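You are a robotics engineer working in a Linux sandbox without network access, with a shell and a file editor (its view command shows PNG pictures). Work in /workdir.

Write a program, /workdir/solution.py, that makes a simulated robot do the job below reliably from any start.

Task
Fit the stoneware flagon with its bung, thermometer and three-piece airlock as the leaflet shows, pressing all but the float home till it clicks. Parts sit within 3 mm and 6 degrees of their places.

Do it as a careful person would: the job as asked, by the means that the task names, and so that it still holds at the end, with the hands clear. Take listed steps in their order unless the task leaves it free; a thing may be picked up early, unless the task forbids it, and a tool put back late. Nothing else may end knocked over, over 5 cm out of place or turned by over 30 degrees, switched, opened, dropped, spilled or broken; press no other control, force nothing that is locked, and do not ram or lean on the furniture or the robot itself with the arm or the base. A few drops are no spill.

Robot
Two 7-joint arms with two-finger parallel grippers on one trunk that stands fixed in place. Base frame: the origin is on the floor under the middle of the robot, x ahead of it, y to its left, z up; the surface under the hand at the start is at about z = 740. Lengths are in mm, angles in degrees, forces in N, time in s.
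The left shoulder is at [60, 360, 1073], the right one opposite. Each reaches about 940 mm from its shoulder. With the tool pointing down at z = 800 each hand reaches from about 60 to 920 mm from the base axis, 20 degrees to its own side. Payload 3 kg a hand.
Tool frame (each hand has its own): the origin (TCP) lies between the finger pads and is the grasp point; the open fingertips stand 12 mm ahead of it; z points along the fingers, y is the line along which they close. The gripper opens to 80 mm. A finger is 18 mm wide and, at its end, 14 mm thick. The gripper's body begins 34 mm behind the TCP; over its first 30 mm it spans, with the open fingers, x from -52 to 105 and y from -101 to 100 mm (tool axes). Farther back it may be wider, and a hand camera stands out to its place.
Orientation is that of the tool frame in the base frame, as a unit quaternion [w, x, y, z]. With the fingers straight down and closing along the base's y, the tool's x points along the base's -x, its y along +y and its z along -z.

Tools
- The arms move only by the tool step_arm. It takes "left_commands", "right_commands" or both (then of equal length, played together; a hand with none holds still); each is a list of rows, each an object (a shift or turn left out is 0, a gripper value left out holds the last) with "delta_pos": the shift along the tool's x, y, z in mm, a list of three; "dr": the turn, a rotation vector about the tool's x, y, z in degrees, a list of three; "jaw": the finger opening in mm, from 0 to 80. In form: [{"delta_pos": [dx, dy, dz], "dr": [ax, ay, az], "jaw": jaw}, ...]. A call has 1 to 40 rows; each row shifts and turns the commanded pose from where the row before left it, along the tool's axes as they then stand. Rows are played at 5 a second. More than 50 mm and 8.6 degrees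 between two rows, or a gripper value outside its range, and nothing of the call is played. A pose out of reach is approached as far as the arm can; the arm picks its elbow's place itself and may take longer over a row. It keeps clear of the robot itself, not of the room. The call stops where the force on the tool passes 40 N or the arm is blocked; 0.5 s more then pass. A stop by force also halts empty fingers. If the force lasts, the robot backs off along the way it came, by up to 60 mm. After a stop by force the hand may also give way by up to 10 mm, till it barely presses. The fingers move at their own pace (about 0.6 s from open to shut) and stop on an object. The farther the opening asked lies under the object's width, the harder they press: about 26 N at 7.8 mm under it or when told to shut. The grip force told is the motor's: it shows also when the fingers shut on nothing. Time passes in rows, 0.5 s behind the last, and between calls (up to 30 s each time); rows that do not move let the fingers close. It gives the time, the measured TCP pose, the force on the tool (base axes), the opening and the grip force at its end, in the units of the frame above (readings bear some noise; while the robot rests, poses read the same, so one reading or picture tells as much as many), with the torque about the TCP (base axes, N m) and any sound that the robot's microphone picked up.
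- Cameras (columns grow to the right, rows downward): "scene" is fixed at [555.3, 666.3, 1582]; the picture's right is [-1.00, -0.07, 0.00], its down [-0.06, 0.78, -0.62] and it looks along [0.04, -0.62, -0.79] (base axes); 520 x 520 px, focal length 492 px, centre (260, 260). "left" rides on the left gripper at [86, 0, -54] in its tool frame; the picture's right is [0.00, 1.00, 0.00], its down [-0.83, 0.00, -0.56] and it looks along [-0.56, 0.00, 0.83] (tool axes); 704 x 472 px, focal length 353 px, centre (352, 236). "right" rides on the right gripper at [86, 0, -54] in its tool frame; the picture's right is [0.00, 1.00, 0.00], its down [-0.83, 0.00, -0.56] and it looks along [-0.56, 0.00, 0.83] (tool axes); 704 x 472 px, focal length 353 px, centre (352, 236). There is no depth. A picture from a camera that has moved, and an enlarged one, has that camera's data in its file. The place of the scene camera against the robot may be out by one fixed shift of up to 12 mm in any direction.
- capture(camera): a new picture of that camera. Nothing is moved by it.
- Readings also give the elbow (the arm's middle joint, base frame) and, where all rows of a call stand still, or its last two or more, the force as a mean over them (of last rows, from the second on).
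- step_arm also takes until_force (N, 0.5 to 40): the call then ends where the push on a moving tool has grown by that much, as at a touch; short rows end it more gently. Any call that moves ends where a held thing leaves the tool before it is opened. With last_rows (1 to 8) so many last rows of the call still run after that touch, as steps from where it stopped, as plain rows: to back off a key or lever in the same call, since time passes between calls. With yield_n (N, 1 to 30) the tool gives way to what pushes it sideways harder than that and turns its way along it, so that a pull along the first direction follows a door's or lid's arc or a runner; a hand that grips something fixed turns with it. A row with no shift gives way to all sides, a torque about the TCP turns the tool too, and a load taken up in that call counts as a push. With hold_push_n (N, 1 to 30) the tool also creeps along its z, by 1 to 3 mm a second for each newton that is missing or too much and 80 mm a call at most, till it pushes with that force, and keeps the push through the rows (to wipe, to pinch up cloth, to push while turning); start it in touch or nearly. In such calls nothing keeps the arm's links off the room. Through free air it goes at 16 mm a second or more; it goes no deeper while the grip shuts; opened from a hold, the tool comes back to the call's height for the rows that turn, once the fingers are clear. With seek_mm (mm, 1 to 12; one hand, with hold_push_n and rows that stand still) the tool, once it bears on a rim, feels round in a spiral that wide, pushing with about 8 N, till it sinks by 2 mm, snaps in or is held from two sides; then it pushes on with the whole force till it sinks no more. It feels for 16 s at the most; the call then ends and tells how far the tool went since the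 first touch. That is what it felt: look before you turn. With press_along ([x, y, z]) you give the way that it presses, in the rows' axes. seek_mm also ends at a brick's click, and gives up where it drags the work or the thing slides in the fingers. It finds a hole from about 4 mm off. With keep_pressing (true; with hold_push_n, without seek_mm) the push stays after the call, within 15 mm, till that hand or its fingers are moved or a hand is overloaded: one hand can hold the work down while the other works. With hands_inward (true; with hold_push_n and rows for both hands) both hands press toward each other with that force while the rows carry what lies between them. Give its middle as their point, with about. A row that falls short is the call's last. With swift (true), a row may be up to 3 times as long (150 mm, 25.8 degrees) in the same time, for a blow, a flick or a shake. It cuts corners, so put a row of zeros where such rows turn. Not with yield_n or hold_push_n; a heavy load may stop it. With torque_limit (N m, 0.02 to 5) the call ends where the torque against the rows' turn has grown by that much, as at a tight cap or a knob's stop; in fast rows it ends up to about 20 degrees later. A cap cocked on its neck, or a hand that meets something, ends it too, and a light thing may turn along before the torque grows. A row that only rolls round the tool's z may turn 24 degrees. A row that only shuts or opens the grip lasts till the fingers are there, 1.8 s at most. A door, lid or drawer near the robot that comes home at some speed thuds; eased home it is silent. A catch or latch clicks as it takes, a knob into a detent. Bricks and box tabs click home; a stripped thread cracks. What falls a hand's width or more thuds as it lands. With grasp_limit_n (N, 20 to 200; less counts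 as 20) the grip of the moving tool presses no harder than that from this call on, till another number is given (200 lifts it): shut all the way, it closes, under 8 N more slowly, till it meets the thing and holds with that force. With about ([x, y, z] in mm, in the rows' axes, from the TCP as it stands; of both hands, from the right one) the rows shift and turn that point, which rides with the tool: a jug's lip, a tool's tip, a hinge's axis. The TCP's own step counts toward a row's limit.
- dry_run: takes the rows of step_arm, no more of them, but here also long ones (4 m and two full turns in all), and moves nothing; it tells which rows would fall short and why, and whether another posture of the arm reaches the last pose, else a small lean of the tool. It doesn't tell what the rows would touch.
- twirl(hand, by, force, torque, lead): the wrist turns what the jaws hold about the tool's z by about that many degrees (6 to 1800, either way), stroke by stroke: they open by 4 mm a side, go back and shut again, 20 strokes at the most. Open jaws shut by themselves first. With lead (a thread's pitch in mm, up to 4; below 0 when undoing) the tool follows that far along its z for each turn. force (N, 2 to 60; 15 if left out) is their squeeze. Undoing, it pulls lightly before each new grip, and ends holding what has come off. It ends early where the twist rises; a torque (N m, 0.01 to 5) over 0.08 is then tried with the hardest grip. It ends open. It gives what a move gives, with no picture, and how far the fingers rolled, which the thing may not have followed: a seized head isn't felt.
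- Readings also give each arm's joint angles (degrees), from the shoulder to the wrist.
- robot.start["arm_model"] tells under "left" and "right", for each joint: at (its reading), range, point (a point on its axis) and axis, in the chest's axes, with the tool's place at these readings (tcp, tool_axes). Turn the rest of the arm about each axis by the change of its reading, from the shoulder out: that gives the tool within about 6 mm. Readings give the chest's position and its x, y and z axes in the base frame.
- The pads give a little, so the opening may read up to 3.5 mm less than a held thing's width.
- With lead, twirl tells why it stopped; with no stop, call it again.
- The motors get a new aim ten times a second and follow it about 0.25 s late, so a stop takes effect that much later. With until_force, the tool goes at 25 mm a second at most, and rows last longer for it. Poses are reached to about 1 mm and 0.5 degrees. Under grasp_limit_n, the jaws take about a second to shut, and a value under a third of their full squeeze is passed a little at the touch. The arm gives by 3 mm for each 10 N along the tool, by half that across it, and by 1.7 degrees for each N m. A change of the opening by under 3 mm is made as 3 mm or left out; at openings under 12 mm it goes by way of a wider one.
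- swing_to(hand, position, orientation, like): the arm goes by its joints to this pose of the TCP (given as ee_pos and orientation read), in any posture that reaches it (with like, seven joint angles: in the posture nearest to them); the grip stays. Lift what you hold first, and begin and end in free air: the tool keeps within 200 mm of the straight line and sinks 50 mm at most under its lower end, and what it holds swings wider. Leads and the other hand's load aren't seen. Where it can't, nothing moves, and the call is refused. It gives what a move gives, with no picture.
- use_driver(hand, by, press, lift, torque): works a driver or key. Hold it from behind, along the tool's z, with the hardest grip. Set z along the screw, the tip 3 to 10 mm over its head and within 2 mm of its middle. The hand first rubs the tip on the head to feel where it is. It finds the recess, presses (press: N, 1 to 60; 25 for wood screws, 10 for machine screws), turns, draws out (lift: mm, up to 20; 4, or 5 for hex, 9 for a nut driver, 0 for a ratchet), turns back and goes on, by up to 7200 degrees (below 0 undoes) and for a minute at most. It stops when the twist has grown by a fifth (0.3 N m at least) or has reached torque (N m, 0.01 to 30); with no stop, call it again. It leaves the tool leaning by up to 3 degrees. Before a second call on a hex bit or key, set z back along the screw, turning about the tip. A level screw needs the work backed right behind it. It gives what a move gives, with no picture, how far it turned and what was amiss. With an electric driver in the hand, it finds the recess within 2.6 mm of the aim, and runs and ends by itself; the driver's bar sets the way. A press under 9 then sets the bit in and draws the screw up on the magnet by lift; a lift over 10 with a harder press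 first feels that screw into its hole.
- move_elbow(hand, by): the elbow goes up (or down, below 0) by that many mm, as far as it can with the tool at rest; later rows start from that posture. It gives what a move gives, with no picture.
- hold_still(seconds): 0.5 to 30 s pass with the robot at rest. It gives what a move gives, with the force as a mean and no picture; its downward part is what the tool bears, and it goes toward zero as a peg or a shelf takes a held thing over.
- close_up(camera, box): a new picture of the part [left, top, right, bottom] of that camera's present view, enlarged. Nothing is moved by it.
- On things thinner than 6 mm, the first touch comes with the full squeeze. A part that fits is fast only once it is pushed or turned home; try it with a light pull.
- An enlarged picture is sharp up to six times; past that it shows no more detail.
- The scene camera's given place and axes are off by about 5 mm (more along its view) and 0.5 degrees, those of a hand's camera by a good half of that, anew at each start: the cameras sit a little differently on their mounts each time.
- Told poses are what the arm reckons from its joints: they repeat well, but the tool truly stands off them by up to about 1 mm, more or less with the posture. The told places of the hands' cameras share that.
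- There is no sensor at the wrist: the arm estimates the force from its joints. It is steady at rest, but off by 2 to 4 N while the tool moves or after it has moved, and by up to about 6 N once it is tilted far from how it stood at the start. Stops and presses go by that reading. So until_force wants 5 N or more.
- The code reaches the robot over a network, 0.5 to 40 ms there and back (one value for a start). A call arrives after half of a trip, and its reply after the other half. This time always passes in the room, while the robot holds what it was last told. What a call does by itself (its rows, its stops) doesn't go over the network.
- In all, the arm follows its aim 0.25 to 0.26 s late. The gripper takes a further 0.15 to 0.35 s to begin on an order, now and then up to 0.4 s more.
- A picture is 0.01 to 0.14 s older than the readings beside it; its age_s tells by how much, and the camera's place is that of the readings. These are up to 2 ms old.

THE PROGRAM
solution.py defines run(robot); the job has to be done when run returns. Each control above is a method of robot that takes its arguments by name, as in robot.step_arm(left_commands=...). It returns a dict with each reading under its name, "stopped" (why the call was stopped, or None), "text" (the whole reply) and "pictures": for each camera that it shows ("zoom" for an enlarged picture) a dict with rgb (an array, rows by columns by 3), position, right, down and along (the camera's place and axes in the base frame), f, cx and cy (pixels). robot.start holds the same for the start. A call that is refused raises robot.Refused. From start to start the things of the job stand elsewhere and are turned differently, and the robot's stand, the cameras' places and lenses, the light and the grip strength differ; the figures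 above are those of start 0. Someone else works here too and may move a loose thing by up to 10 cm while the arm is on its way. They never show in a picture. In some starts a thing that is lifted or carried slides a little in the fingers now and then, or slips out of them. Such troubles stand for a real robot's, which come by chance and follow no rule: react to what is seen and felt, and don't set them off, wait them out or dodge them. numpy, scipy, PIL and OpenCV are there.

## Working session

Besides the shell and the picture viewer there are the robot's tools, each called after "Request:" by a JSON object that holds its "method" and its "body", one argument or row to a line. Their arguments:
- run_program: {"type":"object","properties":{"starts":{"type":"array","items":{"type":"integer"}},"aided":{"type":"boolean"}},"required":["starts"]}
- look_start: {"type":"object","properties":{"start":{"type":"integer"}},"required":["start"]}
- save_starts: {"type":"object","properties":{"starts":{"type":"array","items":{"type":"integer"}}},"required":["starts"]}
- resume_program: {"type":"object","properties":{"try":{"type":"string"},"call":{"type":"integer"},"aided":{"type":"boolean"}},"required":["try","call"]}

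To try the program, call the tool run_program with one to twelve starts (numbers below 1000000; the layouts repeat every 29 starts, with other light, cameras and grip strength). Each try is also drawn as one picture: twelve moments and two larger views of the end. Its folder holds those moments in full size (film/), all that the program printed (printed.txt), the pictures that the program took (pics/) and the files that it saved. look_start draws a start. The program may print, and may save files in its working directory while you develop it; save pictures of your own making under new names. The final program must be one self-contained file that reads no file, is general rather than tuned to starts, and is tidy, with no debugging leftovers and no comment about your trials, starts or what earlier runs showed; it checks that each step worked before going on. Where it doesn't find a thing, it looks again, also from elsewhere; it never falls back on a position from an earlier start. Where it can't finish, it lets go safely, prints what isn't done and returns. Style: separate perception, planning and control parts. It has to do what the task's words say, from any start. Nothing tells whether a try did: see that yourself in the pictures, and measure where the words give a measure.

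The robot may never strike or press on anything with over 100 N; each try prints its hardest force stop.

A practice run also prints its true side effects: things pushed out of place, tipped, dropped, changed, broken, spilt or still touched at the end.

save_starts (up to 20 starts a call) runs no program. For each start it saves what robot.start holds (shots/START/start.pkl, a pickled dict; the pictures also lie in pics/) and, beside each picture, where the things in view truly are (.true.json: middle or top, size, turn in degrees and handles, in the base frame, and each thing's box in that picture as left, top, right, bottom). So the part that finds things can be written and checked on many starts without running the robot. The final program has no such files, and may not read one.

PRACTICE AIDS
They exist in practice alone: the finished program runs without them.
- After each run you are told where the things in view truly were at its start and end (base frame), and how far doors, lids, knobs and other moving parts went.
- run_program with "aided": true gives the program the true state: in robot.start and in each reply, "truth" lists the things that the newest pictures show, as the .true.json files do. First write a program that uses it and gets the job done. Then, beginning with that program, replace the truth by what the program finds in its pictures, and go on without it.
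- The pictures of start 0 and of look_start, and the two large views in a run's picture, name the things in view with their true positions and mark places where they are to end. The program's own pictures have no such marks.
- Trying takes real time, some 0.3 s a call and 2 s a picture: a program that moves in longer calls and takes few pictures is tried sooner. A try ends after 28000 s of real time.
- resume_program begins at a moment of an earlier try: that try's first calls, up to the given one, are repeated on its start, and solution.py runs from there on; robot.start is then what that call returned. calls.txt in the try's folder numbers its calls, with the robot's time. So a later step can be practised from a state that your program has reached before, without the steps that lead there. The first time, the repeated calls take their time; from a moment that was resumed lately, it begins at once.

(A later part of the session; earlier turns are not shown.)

```bash
cd /workdir && ls && wc -l src/* && cat runs/014_start3/log.txt | head -40 && cat src/10_head.py src/20_shapes.py src/25_link.py
```

```text
__pycache__
dev.py
ex1.py
ex2.py
ex3.py
ex4.py
ex5.py
ex6.py
ex7.py
ex8.py
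ex9.py
lib0.py
mk.sh
mont.py
pics
runs
shots
solution.py
src
start0
t1.py
t10.py
t11.py
t12.py
t13.py
t14.py
t2.py
t3.py
t4.py
t5.py
t6.py
t7.py
t8.py
t9.py
v
   75 src/10_head.py
  257 src/20_shapes.py
   33 src/25_link.py
  230 src/30_vision.py
  166 src/40_scene.py
  112 src/45_eyes.py
  356 src/50_plan.py
  330 src/60_control.py
   85 src/90_dev.py
 1644 total
[1 t3]   step l 13 [ 330.   469.7 1130.1] F [ 0.2 -1.   1. ] w 80.0 J [ -6 -52 -13 152 -10  79 -12] 
[2 t6]   step r 11 [ 329.4 -469.9 1130.1] F [ 0.4  0.1 -0.7] w 80.0 J [ -9 -51 -10 152  -8  78 -14] 
[2 t6] PRINT not found: leaflet, flagon, block, bung, cap, thermometer, cup, float
[2 t6] PRINT bung: not found: flagon, bung
[2 t6] PRINT bung: not found: flagon, bung
[2 t6] PRINT bung: not found: flagon, bung
[2 t6] PRINT bung: not found: flagon, bung
[2 t6] PRINT bung: not found: flagon, bung
[2 t6] PRINT bung: not found: flagon, bung
[2 t6] PRINT bung: not found: flagon, bung
[2 t6] PRINT bung: not found: flagon, bung
[2 t6] PRINT Not fitted: bung, thermometer, cup, float, cap
"""Fit a stoneware flagon with its bung, thermometer and three-piece airlock.

The file has four parts: the shapes of the things, perception (finding those shapes in the
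hand cameras' pictures), planning (reach, clearance and the choice of grasps) and control.
Lengths are in mm, angles in degrees, forces in N.  A pose is a 4 x 4 matrix; a part's own z
runs along its axis, from the end that goes in first.
"""
import copy
import itertools
from collections import namedtuple
from dataclasses import dataclass

import cv2
import numpy as np
from scipy.spatial.transform import Rotation

X, Y, Z = np.eye(3)
TABLE_Z = 740.0
PAD_Z = 3.0         # the middle of the finger pads, along the tool's z
HANDS = ("left", "right")


def unit(v):
    v = np.asarray(v, float)
    return v / np.maximum(np.linalg.norm(v, axis=-1, keepdims=True), 1e-9)


def make_pose(position=(0, 0, 0), rotation=np.eye(3)):
    pose = np.eye(4)
    pose[:3, :3], pose[:3, 3] = rotation, position
    return pose


def turn(axis, degrees):
    return Rotation.from_rotvec(np.asarray(axis, float) * degrees, degrees=True).as_matrix()


def turn_between(first, second):
    """Rotation vector, in the base frame, that takes one pose's axes to the other's."""
    return Rotation.from_matrix(second[:3, :3] @ first[:3, :3].T).as_rotvec(degrees=True)


def axes_along(z, x_hint=None):
    """Right-handed axes with this z, and x as near to the hint as can be."""
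    z = unit(z)
    if x_hint is None:
        x_hint = X if abs(z[0]) < 0.9 else Y
    x = unit(x_hint - z * (z @ x_hint))
    return np.stack([x, np.cross(z, x), z], axis=1)


def heading(degrees):
    return turn(Z, degrees)[:, 0]


def angle(a, b):
    return float(np.degrees(np.arccos(np.clip(unit(a) @ unit(b), -1, 1))))


def carry(pose, points):
    return np.asarray(points, float) @ pose[:3, :3].T + pose[:3, 3]


def into(pose, points):
    return (np.asarray(points, float) - pose[:3, 3]) @ pose[:3, :3]


def shifted(pose, shift):
    return make_pose(pose[:3, 3] + shift, pose[:3, :3])


def inverse(pose):
    return np.linalg.inv(pose)


# ======================================================================================
# Shapes
# ======================================================================================

# Colour ranges: log brightness, log red/green and log blue/green, with the table as reference.
COLOURS = {
    "table": ((3.3, 5.3), (-0.47, -0.25), (-0.19, -0.04)),
    "white": ((4.0, 6.5), (-0.17, 0.10), (-0.24, 0.04)),
    "clear": ((4.0, 6.5), (-0.20, 0.16), (-0.24, 0.04)),
    "cream": ((3.9, 5.8), (-0.14, 0.10), (-0.40, -0.18)),
    "glaze": ((3.0, 5.3), (0.16, 0.50), (-0.80, -0.25)),
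    "wood": ((3.2, 5.3), (0.18, 0.46), (-0.75, -0.42)),
    "rubber": ((2.8, 5.2), (0.56, 0.92), (-0.80, -0.38)),
    "red": ((2.3, 4.9), (0.92, 1.60), (-0.48, -0.05)),
    "blue": ((3.0, 5.4), (-0.90, -0.36), (0.20, 0.75)),
    "pad": ((2.6, 4.45), (-0.12, 0.16), (-0.22, 0.02)),
    "ink": ((2.0, 4.7), (-0.60, 0.10), (-0.05, 0.70)),
    "steel": ((2.0, 6.5), (-0.60, 0.90), (-0.80, 0.40)),
}
COLOUR_NAMES = list(COLOURS)
COLOUR_RANGES = np.array([COLOURS[name] for name in COLOUR_NAMES], np.float32)

# Points on visible edges, the edge's way there, the side that is not of the colour, and the colour.
Edges = namedtuple("Edges", "points tangents outward colours")


def edge_run(points, tangents, outward, colour):
    points = np.asarray(points, float).reshape(-1, 3)
    return Edges(points, np.broadcast_to(tangents, points.shape), np.broadcast_to(outward, points.shape),
                 np.full(len(points), COLOUR_NAMES.index(colour)))


def straight_run(start, end, outward, colour, spacing):
    start, end = np.asarray(start, float), np.asarray(end, float)
    count = max(1, round(np.linalg.norm(end - start) / spacing))
    along = (np.arange(count)[:, None] + 0.5) / count
    return edge_run(start + along * (end - start), unit(end - start), outward, colour)


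def joined(runs):
    return Edges(*(np.concatenate(column) for column in zip(*runs)))


def picked(edges, keep):
    return Edges(*(column[keep] for column in edges))


def placed(edges, pose):
    return Edges(carry(pose, edges.points), edges.tangents @ pose[:3, :3].T, edges.outward @ pose[:3, :3].T,
                 edges.colours)


def circle(radius, spacing):
    """Radial and tangential unit vectors all round a circle."""
    count = max(12, round(2 * np.pi * radius / spacing))
    phi = 2 * np.pi * np.arange(count) / count
    radial = np.stack([np.cos(phi), np.sin(phi), 0 * phi], axis=1)
    return radial, np.cross(Z, radial)


class Lathe:
    """A solid of revolution.

    profile: (radius, height, colour of the stretch that starts there), from bottom to top.
    holes: (x, y, z, radius) of round openings in the end faces.
    """

    def __init__(self, profile, holes=(), spin_period=0.0):
        self.outline = np.array([corner[:2] for corner in profile], float)
        self.colours = [corner[2] for corner in profile[:-1]]
        self.holes, self.spin_period = holes, spin_period
        self.ways = unit(np.diff(self.outline, axis=0))
        self.normals = np.stack([self.ways[:, 1], -self.ways[:, 0]], axis=1)
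        self.radius, self.length = self.outline.max(axis=0)
        self.centre = Z * self.length / 2
        self.size = float(np.hypot(self.radius, self.length / 2))

    def hull(self):
        """Points all round the corners of the profile."""
        return np.array([radius * heading(phi) + height * Z for radius, height in self.outline
                         for phi in range(0, 360, 30)])

    def radius_at(self, heights):
        rising = self.outline[:, 1] + 1e-6 * np.arange(len(self.outline))
        return np.interp(heights, rising, self.outline[:, 0], left=-1.0, right=-1.0)

    def contains(self, points, margin=0.0):
        height = points[..., 2]
        within = (height > -margin) & (height < self.length + margin)
        radius = self.radius_at(np.clip(height, 0.01, self.length - 0.01))
        return within & (np.hypot(points[..., 0], points[..., 1]) < radius + margin)

    def distance(self, points):
        """Distance of the points from the surface, below zero inside."""
        flat = np.stack([np.hypot(points[..., 0], points[..., 1]), points[..., 2]], axis=-1)[..., None, :]
        start, span = self.outline[:-1], np.diff(self.outline, axis=0)
        along = np.clip(((flat - start) * span).sum(-1) / (span ** 2).sum(-1), 0, 1)
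        gap = np.linalg.norm(flat - start - along[..., None] * span, axis=-1).min(-1)
        return np.where(self.contains(points), -gap, gap)

    def edges(self, eye, spacing):
        return joined(self._flanks(eye, spacing) + self._rims(eye, spacing))

    def holes_facing(self, eye):
        return [hole for hole in self.holes if (eye[2] - hole[2]) * (hole[2] - self.centre[2]) > 0]

    def hole_edges(self, eye, spacing):
        runs = []
        for *centre, radius in self.holes_facing(eye):
            radial, tangent = circle(radius, spacing)
            runs.append(edge_run(centre + radius * radial, tangent, -radial, self.colours[-1]))
        return runs

    def _flanks(self, eye, spacing):
        """The lines along which the view grazes each conical stretch."""
        runs, reach, bearing = [], np.hypot(eye[0], eye[1]), np.arctan2(eye[1], eye[0])
        for (r0, z0), (r1, z1), (nr, nz), colour in zip(self.outline, self.outline[1:], self.normals, self.colours):
            if abs(nr) * reach <= abs(r0 * nr + (z0 - eye[2]) * nz) or np.hypot(r1 - r0, z1 - z0) < spacing / 2:
                continue
            offset = np.arccos((r0 * nr + (z0 - eye[2]) * nz) / (nr * reach))
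            for phi in (bearing - offset, bearing + offset):
                radial = np.array([np.cos(phi), np.sin(phi), 0.0])
                runs.append(straight_run(r0 * radial + z0 * Z, r1 * radial + z1 * Z, nr * radial + nz * Z,
                                         colour, spacing))
        return runs

    def _rims(self, eye, spacing):
        """The arcs where two stretches meet at the outline or change colour."""
        runs = []
        for k in range(1, len(self.outline) - 1):
            radius, height = self.outline[k]
            radial, tangent = circle(radius, spacing)
            points = radius * radial + height * Z
            below, above = (n[0] * radial + n[1] * Z for n in self.normals[k - 1:k + 1])
            faces = [((eye - points) * normal).sum(1) > 0 for normal in (below, above)]
            if self.ways[k - 1, 0] * self.ways[k, 1] > self.ways[k - 1, 1] * self.ways[k, 0]:
                for keep, colour in ((faces[0] & ~faces[1], self.colours[k - 1]),
                                     (faces[1] & ~faces[0], self.colours[k])):
                    runs.append(edge_run(points[keep], tangent[keep], unit(below + above)[keep], colour))
            if self.colours[k - 1] != self.colours[k]:
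                keep = faces[0] & faces[1]
                upward = self.ways[k, 0] * radial[keep] + self.ways[k, 1] * Z
                marked_below = COLOUR_NAMES.index(self.colours[k - 1]) > COLOUR_NAMES.index(self.colours[k])
                runs.append(edge_run(points[keep], tangent[keep], upward if marked_below else -upward,
                                     self.colours[k - 1] if marked_below else self.colours[k]))
        return runs


class Prism:
    """A convex polygon in y and z (corners anticlockwise), drawn out to both sides along x."""

    holes, spin_period = (), 0.0

    def __init__(self, corners, half_width, colour, seen_face=None):
        self.corners, self.half_width = np.array(corners, float), half_width
        self.colour, self.seen_face = colour, seen_face
        ways = unit(np.roll(self.corners, -1, axis=0) - self.corners)
        self.normals = np.vstack([np.stack([0 * ways[:, 0], ways[:, 1], -ways[:, 0]], axis=1), X, -X])
        self.levels = np.append((self.normals[:-2, 1:] * self.corners).sum(1), [half_width, half_width])
        self.centre = np.append(0.0, self.corners.mean(axis=0))
        self.size = float(np.hypot(half_width, np.linalg.norm(self.corners - self.centre[1:], axis=1).max()))

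    def hull(self):
        return np.array([[x, *corner] for corner in self.corners for x in (-self.half_width, self.half_width)])

    def contains(self, points, margin=0.0):
        return (points @ self.normals.T - self.levels).max(-1) < margin

    def distance(self, points):
        heights = points @ self.normals.T - self.levels
        across, along = heights[..., :-2].max(-1), heights[..., -2:].max(-1)
        return np.where((across > 0) & (along > 0), np.hypot(across, along), np.maximum(across, along))

    def edges(self, eye, spacing):
        count, runs = len(self.corners), []
        facing = self.normals @ eye > self.levels
        if self.seen_face is not None:
            facing &= np.arange(count + 2) == self.seen_face
        for k, corner in enumerate(self.corners):
            following = self.corners[(k + 1) % count]
            ridges = [((k - 1) % count, k, [-self.half_width, *corner], [self.half_width, *corner]),
                      (k, count, [self.half_width, *corner], [self.half_width, *following]),
                      (k, count + 1, [-self.half_width, *corner], [-self.half_width, *following])]
            for one, other, start, end in ridges:
                if facing[one] != facing[other]:
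                    shown = one if facing[one] else other
                    outward = np.cross(np.subtract(end, start), self.normals[shown])
                    outward *= np.sign(outward @ self.normals[one + other - shown])
                    runs.append(straight_run(start, end, unit(outward), self.colour, spacing))
        return joined(runs or [edge_run([], X, X, self.colour)])


BIG_HOLE, SMALL_HOLE = -12.0, 17.0      # along the bung's x
SHAPES = {
    "flagon": Lathe([(0, 0, "cream"), (70, 0, "cream"), (74, 4, "cream"), (74, 66, "glaze"), (73.3, 74, "glaze"),
                     (66, 87, "glaze"), (50, 96, "glaze"), (32, 102, "glaze"), (32, 118, "glaze"), (0, 118, None)],
                    holes=[(0, 0, 117.8, 25.8)]),
    "bung": Lathe([(0, 0, "rubber"), (20.8, 0, "rubber"), (23.8, 5, "rubber"), (23.8, 16, "rubber"),
                   (28.5, 16, "rubber"), (28.5, 28.8, "rubber"), (27.3, 30, "rubber"), (0, 30, None)],
                  holes=[(x, 0, z, radius) for x, radius in ((BIG_HOLE, 5.1), (SMALL_HOLE, 2.7)) for z in (0, 30)],
                  spin_period=360.0),
    "thermometer": Lathe([(0, 0, "steel"), (0.6, 0, "steel"), (2.1, 4, "steel"), (2.1, 66, "blue"), (6, 66, "blue"),
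                          (6, 72, "white"), (6.35, 72.5, "white"), (6.35, 104.5, "white"), (6, 105, "blue"),
                          (6, 111, "blue"), (4.5, 113, "blue"), (0, 113, None)]),
    "cup": Lathe([(0, 0, "clear"), (3.4, 0, "clear"), (4.8, 5, "clear"), (4.8, 28, "clear"), (14, 28, "clear"),
                  (16, 30, "clear"), (16, 53.1, "ink"), (16, 53.9, "clear"), (16, 77.7, "clear"), (0, 77.7, None)]),
    "float": Lathe([(0, 0, "white"), (10.5, 0, "white"), (10.5, 36.5, "white"), (9, 38, "white"), (0, 38, None)]),
    "cap": Lathe([(0, 0, "red"), (18.9, 0, "red"), (19, 12, "red"), (17.7, 13, "red"), (0, 13, None)],
                 holes=[(*10.9 * heading(30 * k)[:2], 13, 0.9) for k in range(12)] + [(0, 0, 0, 16.5)],
                 spin_period=30.0),
    "block": Prism([(-30, 0), (30, 0), (30, 36), (-30, 36)], 65.0, "wood"),
    "leaflet": Prism([(-96, 0), (96, 0), (45, 265)], 210.0, "white", seen_face=2),
}
PARTS = ("bung", "thermometer", "cup", "float", "cap")
FINGER = (Prism([(0, -5.5), (14.3, -5.5), (14.3, 11), (0, 11)], 8.75, "pad"),
          Prism([(8, -34), (27, -34), (16, -5.5), (8, -5.5)], 10.0, "white"))


@dataclass(frozen=True)
class Looks:
    """How a thing is searched for."""
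    mark: tuple         # a point of it ...
    colour: str         # ... that shows this colour from all sides
    rests: tuple        # the leans of its axis at which it can rest on the table
    grain: float        # step of the search
    good: float = 0.55  # share of its edges that a true fit finds


LOOKS = {
    "leaflet": Looks((0, -70, 50), "white", (0,), 12.0, 0.3),
    "flagon": Looks((0, 0, 85), "glaze", (0,), 7.0, 0.3),
    "block": Looks((0, 0, 18), "wood", (0,), 5.0),
    "bung": Looks((0, 0, 20), "rubber", (0, 180, 72), 3.5),
    "cap": Looks((0, 0, 7), "red", (0, 180, 90), 3.0),
    "thermometer": Looks((0, 0, 109), "blue", (0, 87), 2.0, 0.5),
    "cup": Looks((0, 0, 42), "clear", (90, 180), 3.0),
    "float": Looks((0, 0, 19), "white", (0, 90, 180), 2.5),
}


@dataclass(frozen=True)
class Fitting:
    """Where a part belongs and how it is handled."""
    host: str           # the thing that takes it
    seat: tuple         # its origin in the host's frame when it is home
    depth: float        # how far it goes in
    finger_stop: float  # the fingertips stay above this height on it
    clicks: bool = True


FITTINGS = {
    "bung": Fitting("flagon", (0, 0, 102), 16, 17.5),
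    "thermometer": Fitting("bung", (SMALL_HOLE, 0, -36), 66, 80),
    "cup": Fitting("bung", (BIG_HOLE, 0, 2), 28, 47),
    "float": Fitting("cup", (0, 0, 37), 41, 23, clicks=False),
    "cap": Fitting("cup", (0, 0, 67), 11, 1.5),
}


class Link:
    """The robot and its latest readings."""

    def __init__(self, robot):
        self.robot, self.reading = robot, dict(robot.start)
        self.clicks = 0

    def call(self, control, **arguments):
        reply = getattr(self.robot, control)(**arguments)
        self.reading.update(reply)
        self.clicks += any(line.startswith("heard") and "snap" in line for line in reply["text"].splitlines())
        return reply

    def tool(self, hand):
        return make_pose(self.reading[f"{hand}_ee_pos"],
                         Rotation.from_quat(np.roll(self.reading[f"{hand}_orientation"], -1)).as_matrix())

    def opening(self, hand):
        return self.reading[f"{hand}_grip_width"]

    def force(self, hand):
        return np.array(self.reading[f"{hand}_contact_force"])

    def wrist_turn(self, hand):
        return self.reading[f"{hand}_joint angles"][6]

    def shoulder(self, hand):
        chest = make_pose(self.reading["chest position"], np.transpose(self.reading["chest axes"]))
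        return carry(chest, self.reading["arm_model"][hand]["point"][0])
```

```bash
cd /workdir && cat src/30_vision.py src/40_scene.py
```

```text
# ======================================================================================
# Perception
# ======================================================================================

TABLE_RGB = np.array([62, 92, 82], np.float32)
COLOUR_SLACK = np.array([0.3, 0.07, 0.07], np.float32)


def colour_features(rgb):
    logs = np.log(rgb + 6)
    return np.stack([logs[..., 1], logs[..., 0] - logs[..., 1], logs[..., 2] - logs[..., 1]], axis=-1)


def likeness(features, ranges):
    """1 within a colour's ranges, falling to 0 outside them."""
    beyond = np.maximum(ranges[..., 0] - features, features - ranges[..., 1])
    return np.exp(-((np.maximum(beyond, 0) / COLOUR_SLACK) ** 2).sum(-1))


def contrast(first, second):
    """How clearly two colours differ, from 0 to 1; a change of light counts less than one of hue."""
    gap = np.linalg.norm((first - second) * np.array([0.55, 1, 1], np.float32), axis=-1)
    return np.clip((gap - 0.03) / 0.15, 0, 1)


def table_gains(rgb):
    """Channel gains that bring the table, the commonest colour in view, to its reference."""
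    pixels = cv2.resize(rgb, None, fx=0.125, fy=0.125, interpolation=cv2.INTER_AREA).reshape(-1, 3).astype(np.float32)
    green = pixels[pixels[:, 1] > 1.12 * pixels[:, 0]]
    return TABLE_RGB / np.median(green if len(green) > 50 else pixels, axis=0)


class View:
    """A picture, the pose of its camera, and what of the robot stands in its way."""

    def __init__(self, picture, pose, gains, screens=(), hand=None):
        self.rgb = picture["rgb"].astype(np.float32) * gains
        self.pose, self.eye, self.screens, self.hand = pose, pose[:3, 3], list(screens), hand
        self.focal = picture["f"]
        self.centre = np.array([picture["cx"], picture["cy"]]) - 0.5
        self.size = np.array(self.rgb.shape[1::-1])
        self._blurred = {}

    def project(self, points):
        local = into(self.pose, points)
        return self.centre + self.focal * local[..., :2] / np.maximum(local[..., 2:], 1.0)

    def pixels_per_mm(self, point):
        return self.focal / max(into(self.pose, point)[2], 1.0)

    def in_frame(self, pixels, border=2):
        return ((pixels > border) & (pixels < self.size - 1 - border)).all(-1)

    def on_level(self, pixels, height):
        """Where the rays through these pixels meet a level plane; NaN where they do not."""
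        flat = (np.asarray(pixels, float) - self.centre) / self.focal
        rays = np.concatenate([flat, np.ones_like(flat[..., :1])], axis=-1) @ self.pose[:3, :3].T
        return self.eye + rays * (height - self.eye[2]) / np.where(rays[..., 2:] < -0.05, rays[..., 2:], np.nan)

    def blurred(self, sigma):
        sigma = 0.7 * 1.5 ** round(np.log(max(sigma, 0.7) / 0.7) / np.log(1.5))
        if sigma not in self._blurred:
            self._blurred[sigma] = cv2.GaussianBlur(self.rgb, (0, 0), sigma)
        return self._blurred[sigma]

    def colours_at(self, pixels, sigma):
        flat = pixels.reshape(-1, 2).astype(np.float32)
        padded = np.zeros((-(-len(flat) // 1024) * 1024, 2), np.float32)
        padded[:len(flat)] = flat
        found = cv2.remap(self.blurred(sigma), padded.reshape(-1, 1024, 2), None, cv2.INTER_LINEAR,
                          borderMode=cv2.BORDER_REPLICATE)
        return found.reshape(-1, 3)[:len(flat)].reshape(*pixels.shape[:-1], 3)

    def colour_map(self, colour):
        return likeness(colour_features(self.blurred(1.0)), COLOUR_RANGES[COLOUR_NAMES.index(colour)])


def hidden(eye, points, solids, margin=0.5):
    """Which of the points lie behind one of the solids, given as (shape, pose), from the eye."""
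    blocked = np.zeros(len(points), bool)
    length = np.linalg.norm(eye - points, axis=1, keepdims=True)
    ways = (eye - points) / length
    for shape, pose in solids:
        size = shape.size + margin
        middle = carry(pose, shape.centre) - points
        nearest = (middle * ways).sum(1, keepdims=True)
        near = ~blocked & ((middle ** 2).sum(1) - nearest[:, 0] ** 2 < size ** 2)
        if near.any():
            steps = np.clip(nearest[near] + size * np.linspace(-1, 1, 41), 1.5 + 2 * abs(margin), length[near])
            probes = points[near, None] + steps[..., None] * ways[near, None]
            blocked[near] = shape.contains(into(pose, probes), margin).any(1)
    return blocked


def seen_edges(view, shape, pose, spacing, others=(), with_holes=True):
    """The shape's edges that the view should show, in the base frame."""
    eye = into(pose, view.eye)
    edges = shape.edges(eye, spacing)
    edges = picked(edges, ~hidden(eye, edges.points, [(shape, np.eye(4))], margin=-0.25))
    if with_holes and shape.holes:
        edges = joined([edges] + shape.hole_edges(eye, spacing / 2))
    edges = placed(edges, pose)
    return picked(edges, ~hidden(view.eye, edges.points, others))


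def picture_normals(view, edges):
    """The edges' pixels, and unit vectors across them that point outward."""
    pixels = view.project(edges.points)
    along = view.project(edges.points + 0.01 * edges.tangents) - pixels
    normals = unit(np.stack([along[:, 1], -along[:, 0]], axis=1))
    outward = view.project(edges.points + 0.01 * edges.outward) - pixels
    return pixels, normals * np.where((normals * outward).sum(1, keepdims=True) < 0, -1, 1)


def edge_evidence(inner, outer, colours):
    """How much two colours look like the inside and the outside of an edge."""
    ranges = COLOUR_RANGES[colours]
    own = likeness(inner, ranges)
    return own * contrast(inner, outer) * (1 - 0.5 * likeness(outer, ranges))


def match_scores(view, shape, pose, shifts, grain, others=()):
    """How well the picture bears out the shape at the pose, moved by each of the shifts (0 to 1)."""
    edges = seen_edges(view, shape, pose, max(grain, shape.size / 8), with_holes=False)
    edges = picked(edges, ~np.isin(edges.colours, [COLOUR_NAMES.index("ink"), COLOUR_NAMES.index("steel")]))
    if len(edges.points) < 6:
        return np.zeros(len(shifts))
    across = max(1.5, grain * view.pixels_per_mm(carry(pose, shape.centre)))
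    normals = picture_normals(view, edges)[1]
    pixels = view.project(edges.points + shifts[:, None])
    inner, outer = (colour_features(view.colours_at(pixels + side * across * normals, across / 2))
                    for side in (-1, 1))
    shown = view.in_frame(pixels) & ~hidden(view.eye, edges.points, others)
    evidence = (edge_evidence(inner, outer, edges.colours) * shown).sum(1)
    return evidence / np.maximum(shown.sum(1), 0.7 * len(edges.points))


def locate_edges(view, edges, reach):
    """Search the picture across each edge, up to reach pixels: offsets found and their evidence."""
    pixels, normals = picture_normals(view, edges)
    step = max(0.6, reach / 10)
    offsets = step * np.arange(-14, 15)
    sideways = normals[:, None, ::-1] * [1, -1] * 1.5 * step
    line = pixels[:, None] + offsets[:, None] * normals[:, None]
    rgb = np.mean([view.colours_at(line + k * sideways, step) for k in (-1, 0, 1)], axis=0)
    features = colour_features(rgb)
    slope = np.linalg.norm(rgb[:, 2:] - rgb[:, :-2], axis=-1)
    before, here, after = slope[:, 2:-4], slope[:, 3:-3], slope[:, 4:-2]
    evidence = edge_evidence(features[:, :-8], features[:, 8:], edges.colours[:, None])
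    evidence = evidence * ((here >= before) & (here > after)) * view.in_frame(line[:, 4:-4], 3 * step)
    merit = evidence * np.sqrt(here / (here.max(1, keepdims=True) + 1e-6)) * np.exp(-(offsets[4:-4] / reach) ** 2)
    best = (np.arange(len(pixels)), merit.argmax(1))
    curvature = np.minimum(before[best] - 2 * here[best] + after[best], -1e-6)
    found = offsets[4:-4][best[1]] + step * np.clip(0.5 * (before[best] - after[best]) / curvature, -0.5, 0.5)
    return pixels, normals, found, evidence[best]


def nudged(pose, pivot, change):
    """The pose shifted by change[:3] and turned about the pivot by the rotation vector change[3:]."""
    rotation = turn(change[3:], 1.0)
    return make_pose(pivot + rotation @ (pose[:3, 3] - pivot) + change[:3], rotation @ pose[:3, :3])


def fit_pose(views, edges_of, guess, pivot, doubt, reaches, axes=np.eye(3)):
    """Move a pose till its edges lie on those in the pictures.

    edges_of(view, pose) gives the edges; doubt is how far the guess may be out along and about
    the axes; reaches are the search widths in mm, coarse to fine.  Gives the pose and the share
    of the edges that were found where they belong.
    """
    basis = np.kron(np.eye(2), axes)
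    firmness = basis @ np.diag(1 / np.square(doubt)) @ basis.T
    pose, change, share = guess, np.zeros(6), 0.0
    for reach in reaches:
        slopes, gaps, weights, limits = [], [], [], []
        for view in views:
            edges = edges_of(view, pose)
            edges = picked(edges, view.in_frame(view.project(edges.points), 4))
            if len(edges.points) == 0:
                continue
            scale = view.pixels_per_mm(edges.points.mean(axis=0))
            pixels, normals, found, evidence = locate_edges(view, edges, max(3.0, reach * scale))
            moves = [np.broadcast_to(way, edges.points.shape) for way in np.eye(3)]
            moves += [np.radians(np.cross(way, edges.points - pivot - change[:3])) for way in np.eye(3)]
            slopes.append(np.stack([((view.project(edges.points + 0.01 * move) - pixels) * normals).sum(1)
                                    for move in moves], axis=1) / (0.01 * scale))
            gaps.append(found / scale)
            weights.append(evidence)
            limits.append(np.full(len(found), max(0.3, 1.2 / scale)))
        if sum(map(len, gaps)) < 12:
            return pose, 0.0
        slopes, gaps, weights, limits = map(np.concatenate, (slopes, gaps, weights, limits))
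        step = np.zeros(6)
        for width in np.geomspace(reach, max(reach / 5, 0.1), 5):
            trust = weights / (1 + ((gaps - slopes @ step) / width) ** 2) ** 2 / max(reach / 3, 0.3) ** 2
            step = np.linalg.solve(slopes.T @ (slopes * trust[:, None]) + firmness,
                                   slopes.T @ (trust * gaps) - firmness @ change)
        change += step
        pose = nudged(guess, pivot, change)
        share = float(np.mean((weights > 0.15) & (np.abs(gaps - slopes @ step) < limits)))
    return pose, share


def best_spin(view, shape, pose, others):
    """The pose turned about the shape's axis so that its holes lie on the dark spots."""
    spins = np.arange(0, shape.spin_period, min(3.0, shape.spin_period / 16))
    holes = np.array(shape.holes_facing(into(pose, view.eye)))
    poses = [pose @ make_pose(rotation=turn(Z, spin)) for spin in spins]
    spots = np.array([carry(candidate, holes[:, :3]) for candidate in poses])
    sigma = 0.6 * holes[:, 3].min() * view.pixels_per_mm(spots[0, 0])
    redness = np.log(view.colours_at(view.project(spots), sigma)[..., 0] + 6)
    redness[hidden(view.eye, spots.reshape(-1, 3), others).reshape(redness.shape)] = np.median(redness)
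    return poses[int(redness.sum(1).argmin())]


def fit_shape(view, shape, guess, doubt, others=(), reach=4.0, axes=np.eye(3)):
    """Fit a shape to one picture: by its outline first, then with its holes."""
    others = list(others) + view.screens
    spacing = max(shape.size / 30, 2.5 / view.pixels_per_mm(carry(guess, shape.centre)))

    def fit(pose, reaches, with_holes):
        return fit_pose([view], lambda v, p: seen_edges(v, shape, p, spacing, others, with_holes), pose,
                        carry(pose, shape.centre), doubt, reaches, axes)

    pose = fit(guess, np.geomspace(reach, 1.0, 4), False)[0]
    if shape.spin_period and shape.holes_facing(into(pose, view.eye)):
        pose = best_spin(view, shape, pose, others)
    return fit(pose, (1.5, 0.8, 0.5, 0.5), True)


def finger_solids(tool, opening):
    return [(piece, tool @ make_pose(rotation=turn(Z, side)) @ make_pose(Y * opening / 2))
            for piece in FINGER for side in (0, 180)]


def finger_edges(opening):
    """The sharp edges of the two pads as the hand's camera sees them, in the tool frame."""
    runs = []
    for side in (-1, 1):
        for start, end, outward, colour in (((8.75, 9.4, -4), (8.75, 9.4, 7), side * Y, "pad"),
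                                            ((8.75, 14.25, -4), (8.75, 14.25, 7), side * Y, "white"),
                                            ((8.75, 2.5, 9.65), (8.75, 8, 9.65), Z, "pad"),
                                            ((-8.75, 3, -5.45), (-8.75, 7, -5.45), -X, "pad")):
            ends = (np.array([start, end]) + Y * opening / 2) * [1, side, 1]
            runs.append(straight_run(*ends, outward, colour, 0.35))
    return joined(runs)


def resting_pose(name, lean, yaw):
    """A thing at rest on the table, with its mark above the origin."""
    rotation = turn(Z, yaw) @ turn(Y, lean)
    position = -rotation @ LOOKS[name].mark
    position[2] = TABLE_Z - (SHAPES[name].hull() @ rotation[2]).min()
    if name == "thermometer" and lean == 0:
        position[2] += 4        # it stands in a blind hole of the block
    return make_pose(position, rotation)


def middle(name, pose):
    return carry(pose, SHAPES[name].centre)


class Scene:
    """What is known of the table top: the poses of the things, and the walls behind and beside it."""

    WALL_WAYS = np.array([heading(degrees) for degrees in range(-100, 16, 5)])

    def __init__(self):
        self.poses = {}     # of the things that no hand holds
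        self.grips = {}     # hand: (part, its pose in the tool frame)
        self.fitted = []    # the parts that stand in their seats
        self.hole_line = X  # from the fitted bung's big hole to its small one
        self.wall_levels = np.full(len(self.WALL_WAYS), -np.inf)

    def solids(self, but=()):
        return [(SHAPES[name], pose) for name, pose in self.poses.items() if name not in but]

    def missing(self):
        held = [name for name, _ in self.grips.values()]
        return [name for name in LOOKS if name not in self.poses and name not in held + self.fitted]

    def forget(self, name):
        for member in [name] + (self.fitted if name == "flagon" else []):
            self.poses.pop(member, None)

    def place(self, name, pose):
        """Note where a thing is; the flagon and the parts in it move as one."""
        if name != "flagon" and name not in self.fitted:
            self.poses[name] = pose
            return
        if name == "bung":
            self.hole_line = pose[:3, 0]
        axis = pose[:3, 3] if name in ("flagon", "bung") else (
            pose[:3, 3] - self.seat(name)[:3, 3] + self.poses["flagon"][:3, 3])
        self.poses["flagon"] = make_pose([*axis[:2], TABLE_Z], axes_along(Z, self.hole_line))
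        for member in self.fitted:
            self.poses[member] = self.seat(member)

    def seat(self, name):
        fitting = FITTINGS[name]
        return self.poses[fitting.host] @ make_pose(fitting.seat)

    def entrance(self, name):
        return carry(self.seat(name), Z * FITTINGS[name].depth)

    def top(self):
        """The height of the tallest thing but the leaflet."""
        return max([TABLE_Z + SHAPES["flagon"].length]
                   + [carry(pose, shape.hull())[:, 2].max() for shape, pose in self.solids(but=["leaflet"])])

    def wall_gap(self, points):
        return (self.wall_levels - points @ self.WALL_WAYS.T).min(-1)

    def widen_table(self, view):
        """The walls stand no nearer than the farthest table top in the picture."""
        green = cv2.erode((view.colour_map("table") > 0.5).astype(np.uint8), np.ones((5, 5)))
        count, labels = cv2.connectedComponents(green)
        if count > 1:
            rows, columns = np.nonzero(labels == 1 + np.bincount(labels[labels > 0] - 1).argmax())
            points = view.on_level(np.stack([columns, rows], axis=1)[::7], TABLE_Z)
            self.wall_levels = np.fmax(self.wall_levels, np.nanmax(points @ self.WALL_WAYS.T, axis=0))

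    def marked_spots(self, view, name, height):
        """Clusters of places at this height where the picture shows the thing's colour and nothing known."""
        looks = LOOKS[name]
        grid = np.stack(np.meshgrid(np.arange(150, 1200, looks.grain), np.arange(-850, 850, looks.grain),
                                    [height], indexing="ij"), axis=-1)[:, :, 0]
        pixels = view.project(grid)
        marked = view.in_frame(pixels)
        columns, rows = np.round(pixels[marked]).astype(int).T
        marked[marked] = cv2.dilate(view.colour_map(looks.colour), np.ones((3, 3)))[rows, columns] > 0.5
        marked[marked] = self.wall_gap(grid[marked]) > 0
        marked[marked] = ~hidden(view.eye, grid[marked], self.solids(but=[name]) + view.screens, margin=2.0)
        count, labels = cv2.connectedComponents(cv2.dilate(marked.astype(np.uint8), np.ones((3, 3))))
        clusters = sorted((grid[marked & (labels == label)] for label in range(1, count)), key=len, reverse=True)
        return [cluster[::1 + len(cluster) // 700] for cluster in clusters[:8]]

    def candidates(self, view, name):
        """Poses at which the picture may show the thing, best first, each with its score."""
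        shape, looks, found = SHAPES[name], LOOKS[name], []
        others = self.solids(but=[name]) + view.screens
        for lean in looks.rests:
            round_from_above = isinstance(shape, Lathe) and lean % 180 == 0
            poses = [resting_pose(name, lean, yaw) for yaw in ([0] if round_from_above else range(0, 360, 8))]
            for spots in self.marked_spots(view, name, carry(poses[0], looks.mark)[2]):
                centre = spots.mean(axis=0)
                tried = [shifted(pose, centre * [1, 1, 0]) for pose in poses]
                scores = np.array([match_scores(view, shape, pose, spots - centre, looks.grain, others)
                                   for pose in tried])
                k, spot = np.unravel_index(scores.argmax(), scores.shape)
                found.append((scores[k, spot], shifted(tried[k], spots[spot] - centre)))
        return sorted(found, key=lambda pair: -pair[0])

    def is_gone(self, view, name):
        """Whether the picture shows the thing's place well, but not the thing."""
        shape, pose, others = SHAPES[name], self.poses[name], self.solids(but=[name]) + view.screens
        points = shape.edges(into(pose, view.eye), shape.size / 8).points
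        points = carry(pose, points)
        if len(points) < 6 or np.mean(view.in_frame(view.project(points)) & ~hidden(view.eye, points, others)) < 0.7:
            return False
        shifts = LOOKS[name].grain * np.array([0 * X, X, -X, Y, -Y])
        return match_scores(view, shape, pose, shifts, LOOKS[name].grain, others).max() < 0.2


def fit_resting(view, name, guess, others):
    """Fit a thing that rests on the table or is home in its seat: its height is known."""
    lean = 3.0 if name == "thermometer" or abs(guess[2, 2]) < 0.9 else 0.05
    return fit_shape(view, SHAPES[name], guess, (8, 8, 0.05 + lean / 3, lean, lean, 10), others,
                     reach=1.5 * LOOKS[name].grain)


def fit_either_way(view, name, guess, others):
    """As fit_resting, but the float, whose ends look alike, is also tried end for end."""
    guesses = [guess]
    if name == "float":
        guesses.append(guess @ make_pose(Z * SHAPES[name].length, turn(X, 180)))
    return max((fit_resting(view, name, pose, others) for pose in guesses), key=lambda fit: fit[1])


def fit_held(view, name, tool, expected, others):
    """Fit a part between the pads, where it may have slid and swung about the line of the grip."""
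    shape, closing, pad = SHAPES[name], tool[:3, 1], carry(tool, Z * PAD_Z)
    slides = np.arange(-24, 25, 2.0)
    shifts = np.array([[x, 0, z] for x in slides for z in slides]) @ tool[:3, :3].T
    guesses = []
    for swing in range(-84, 85, 6):
        pose = nudged(expected, pad, np.append(np.zeros(3), swing * closing))
        scores = match_scores(view, shape, pose, shifts, 1.5, others + view.screens)
        guesses.append((scores.max(), shifted(pose, shifts[scores.argmax()])))
    guesses.sort(key=lambda pair: -pair[0])
    fits = [fit_shape(view, shape, pose, (0.5, 4, 4, 8, 1.5, 8), others, 3.0, axes_along(pose[:3, 2], closing))
            for pose in [expected] + [pose for _, pose in guesses[:4]]]
    best = max(fits, key=lambda fit: fit[1])
    return best if best[1] > fits[0][1] + 0.04 else fits[0]
```

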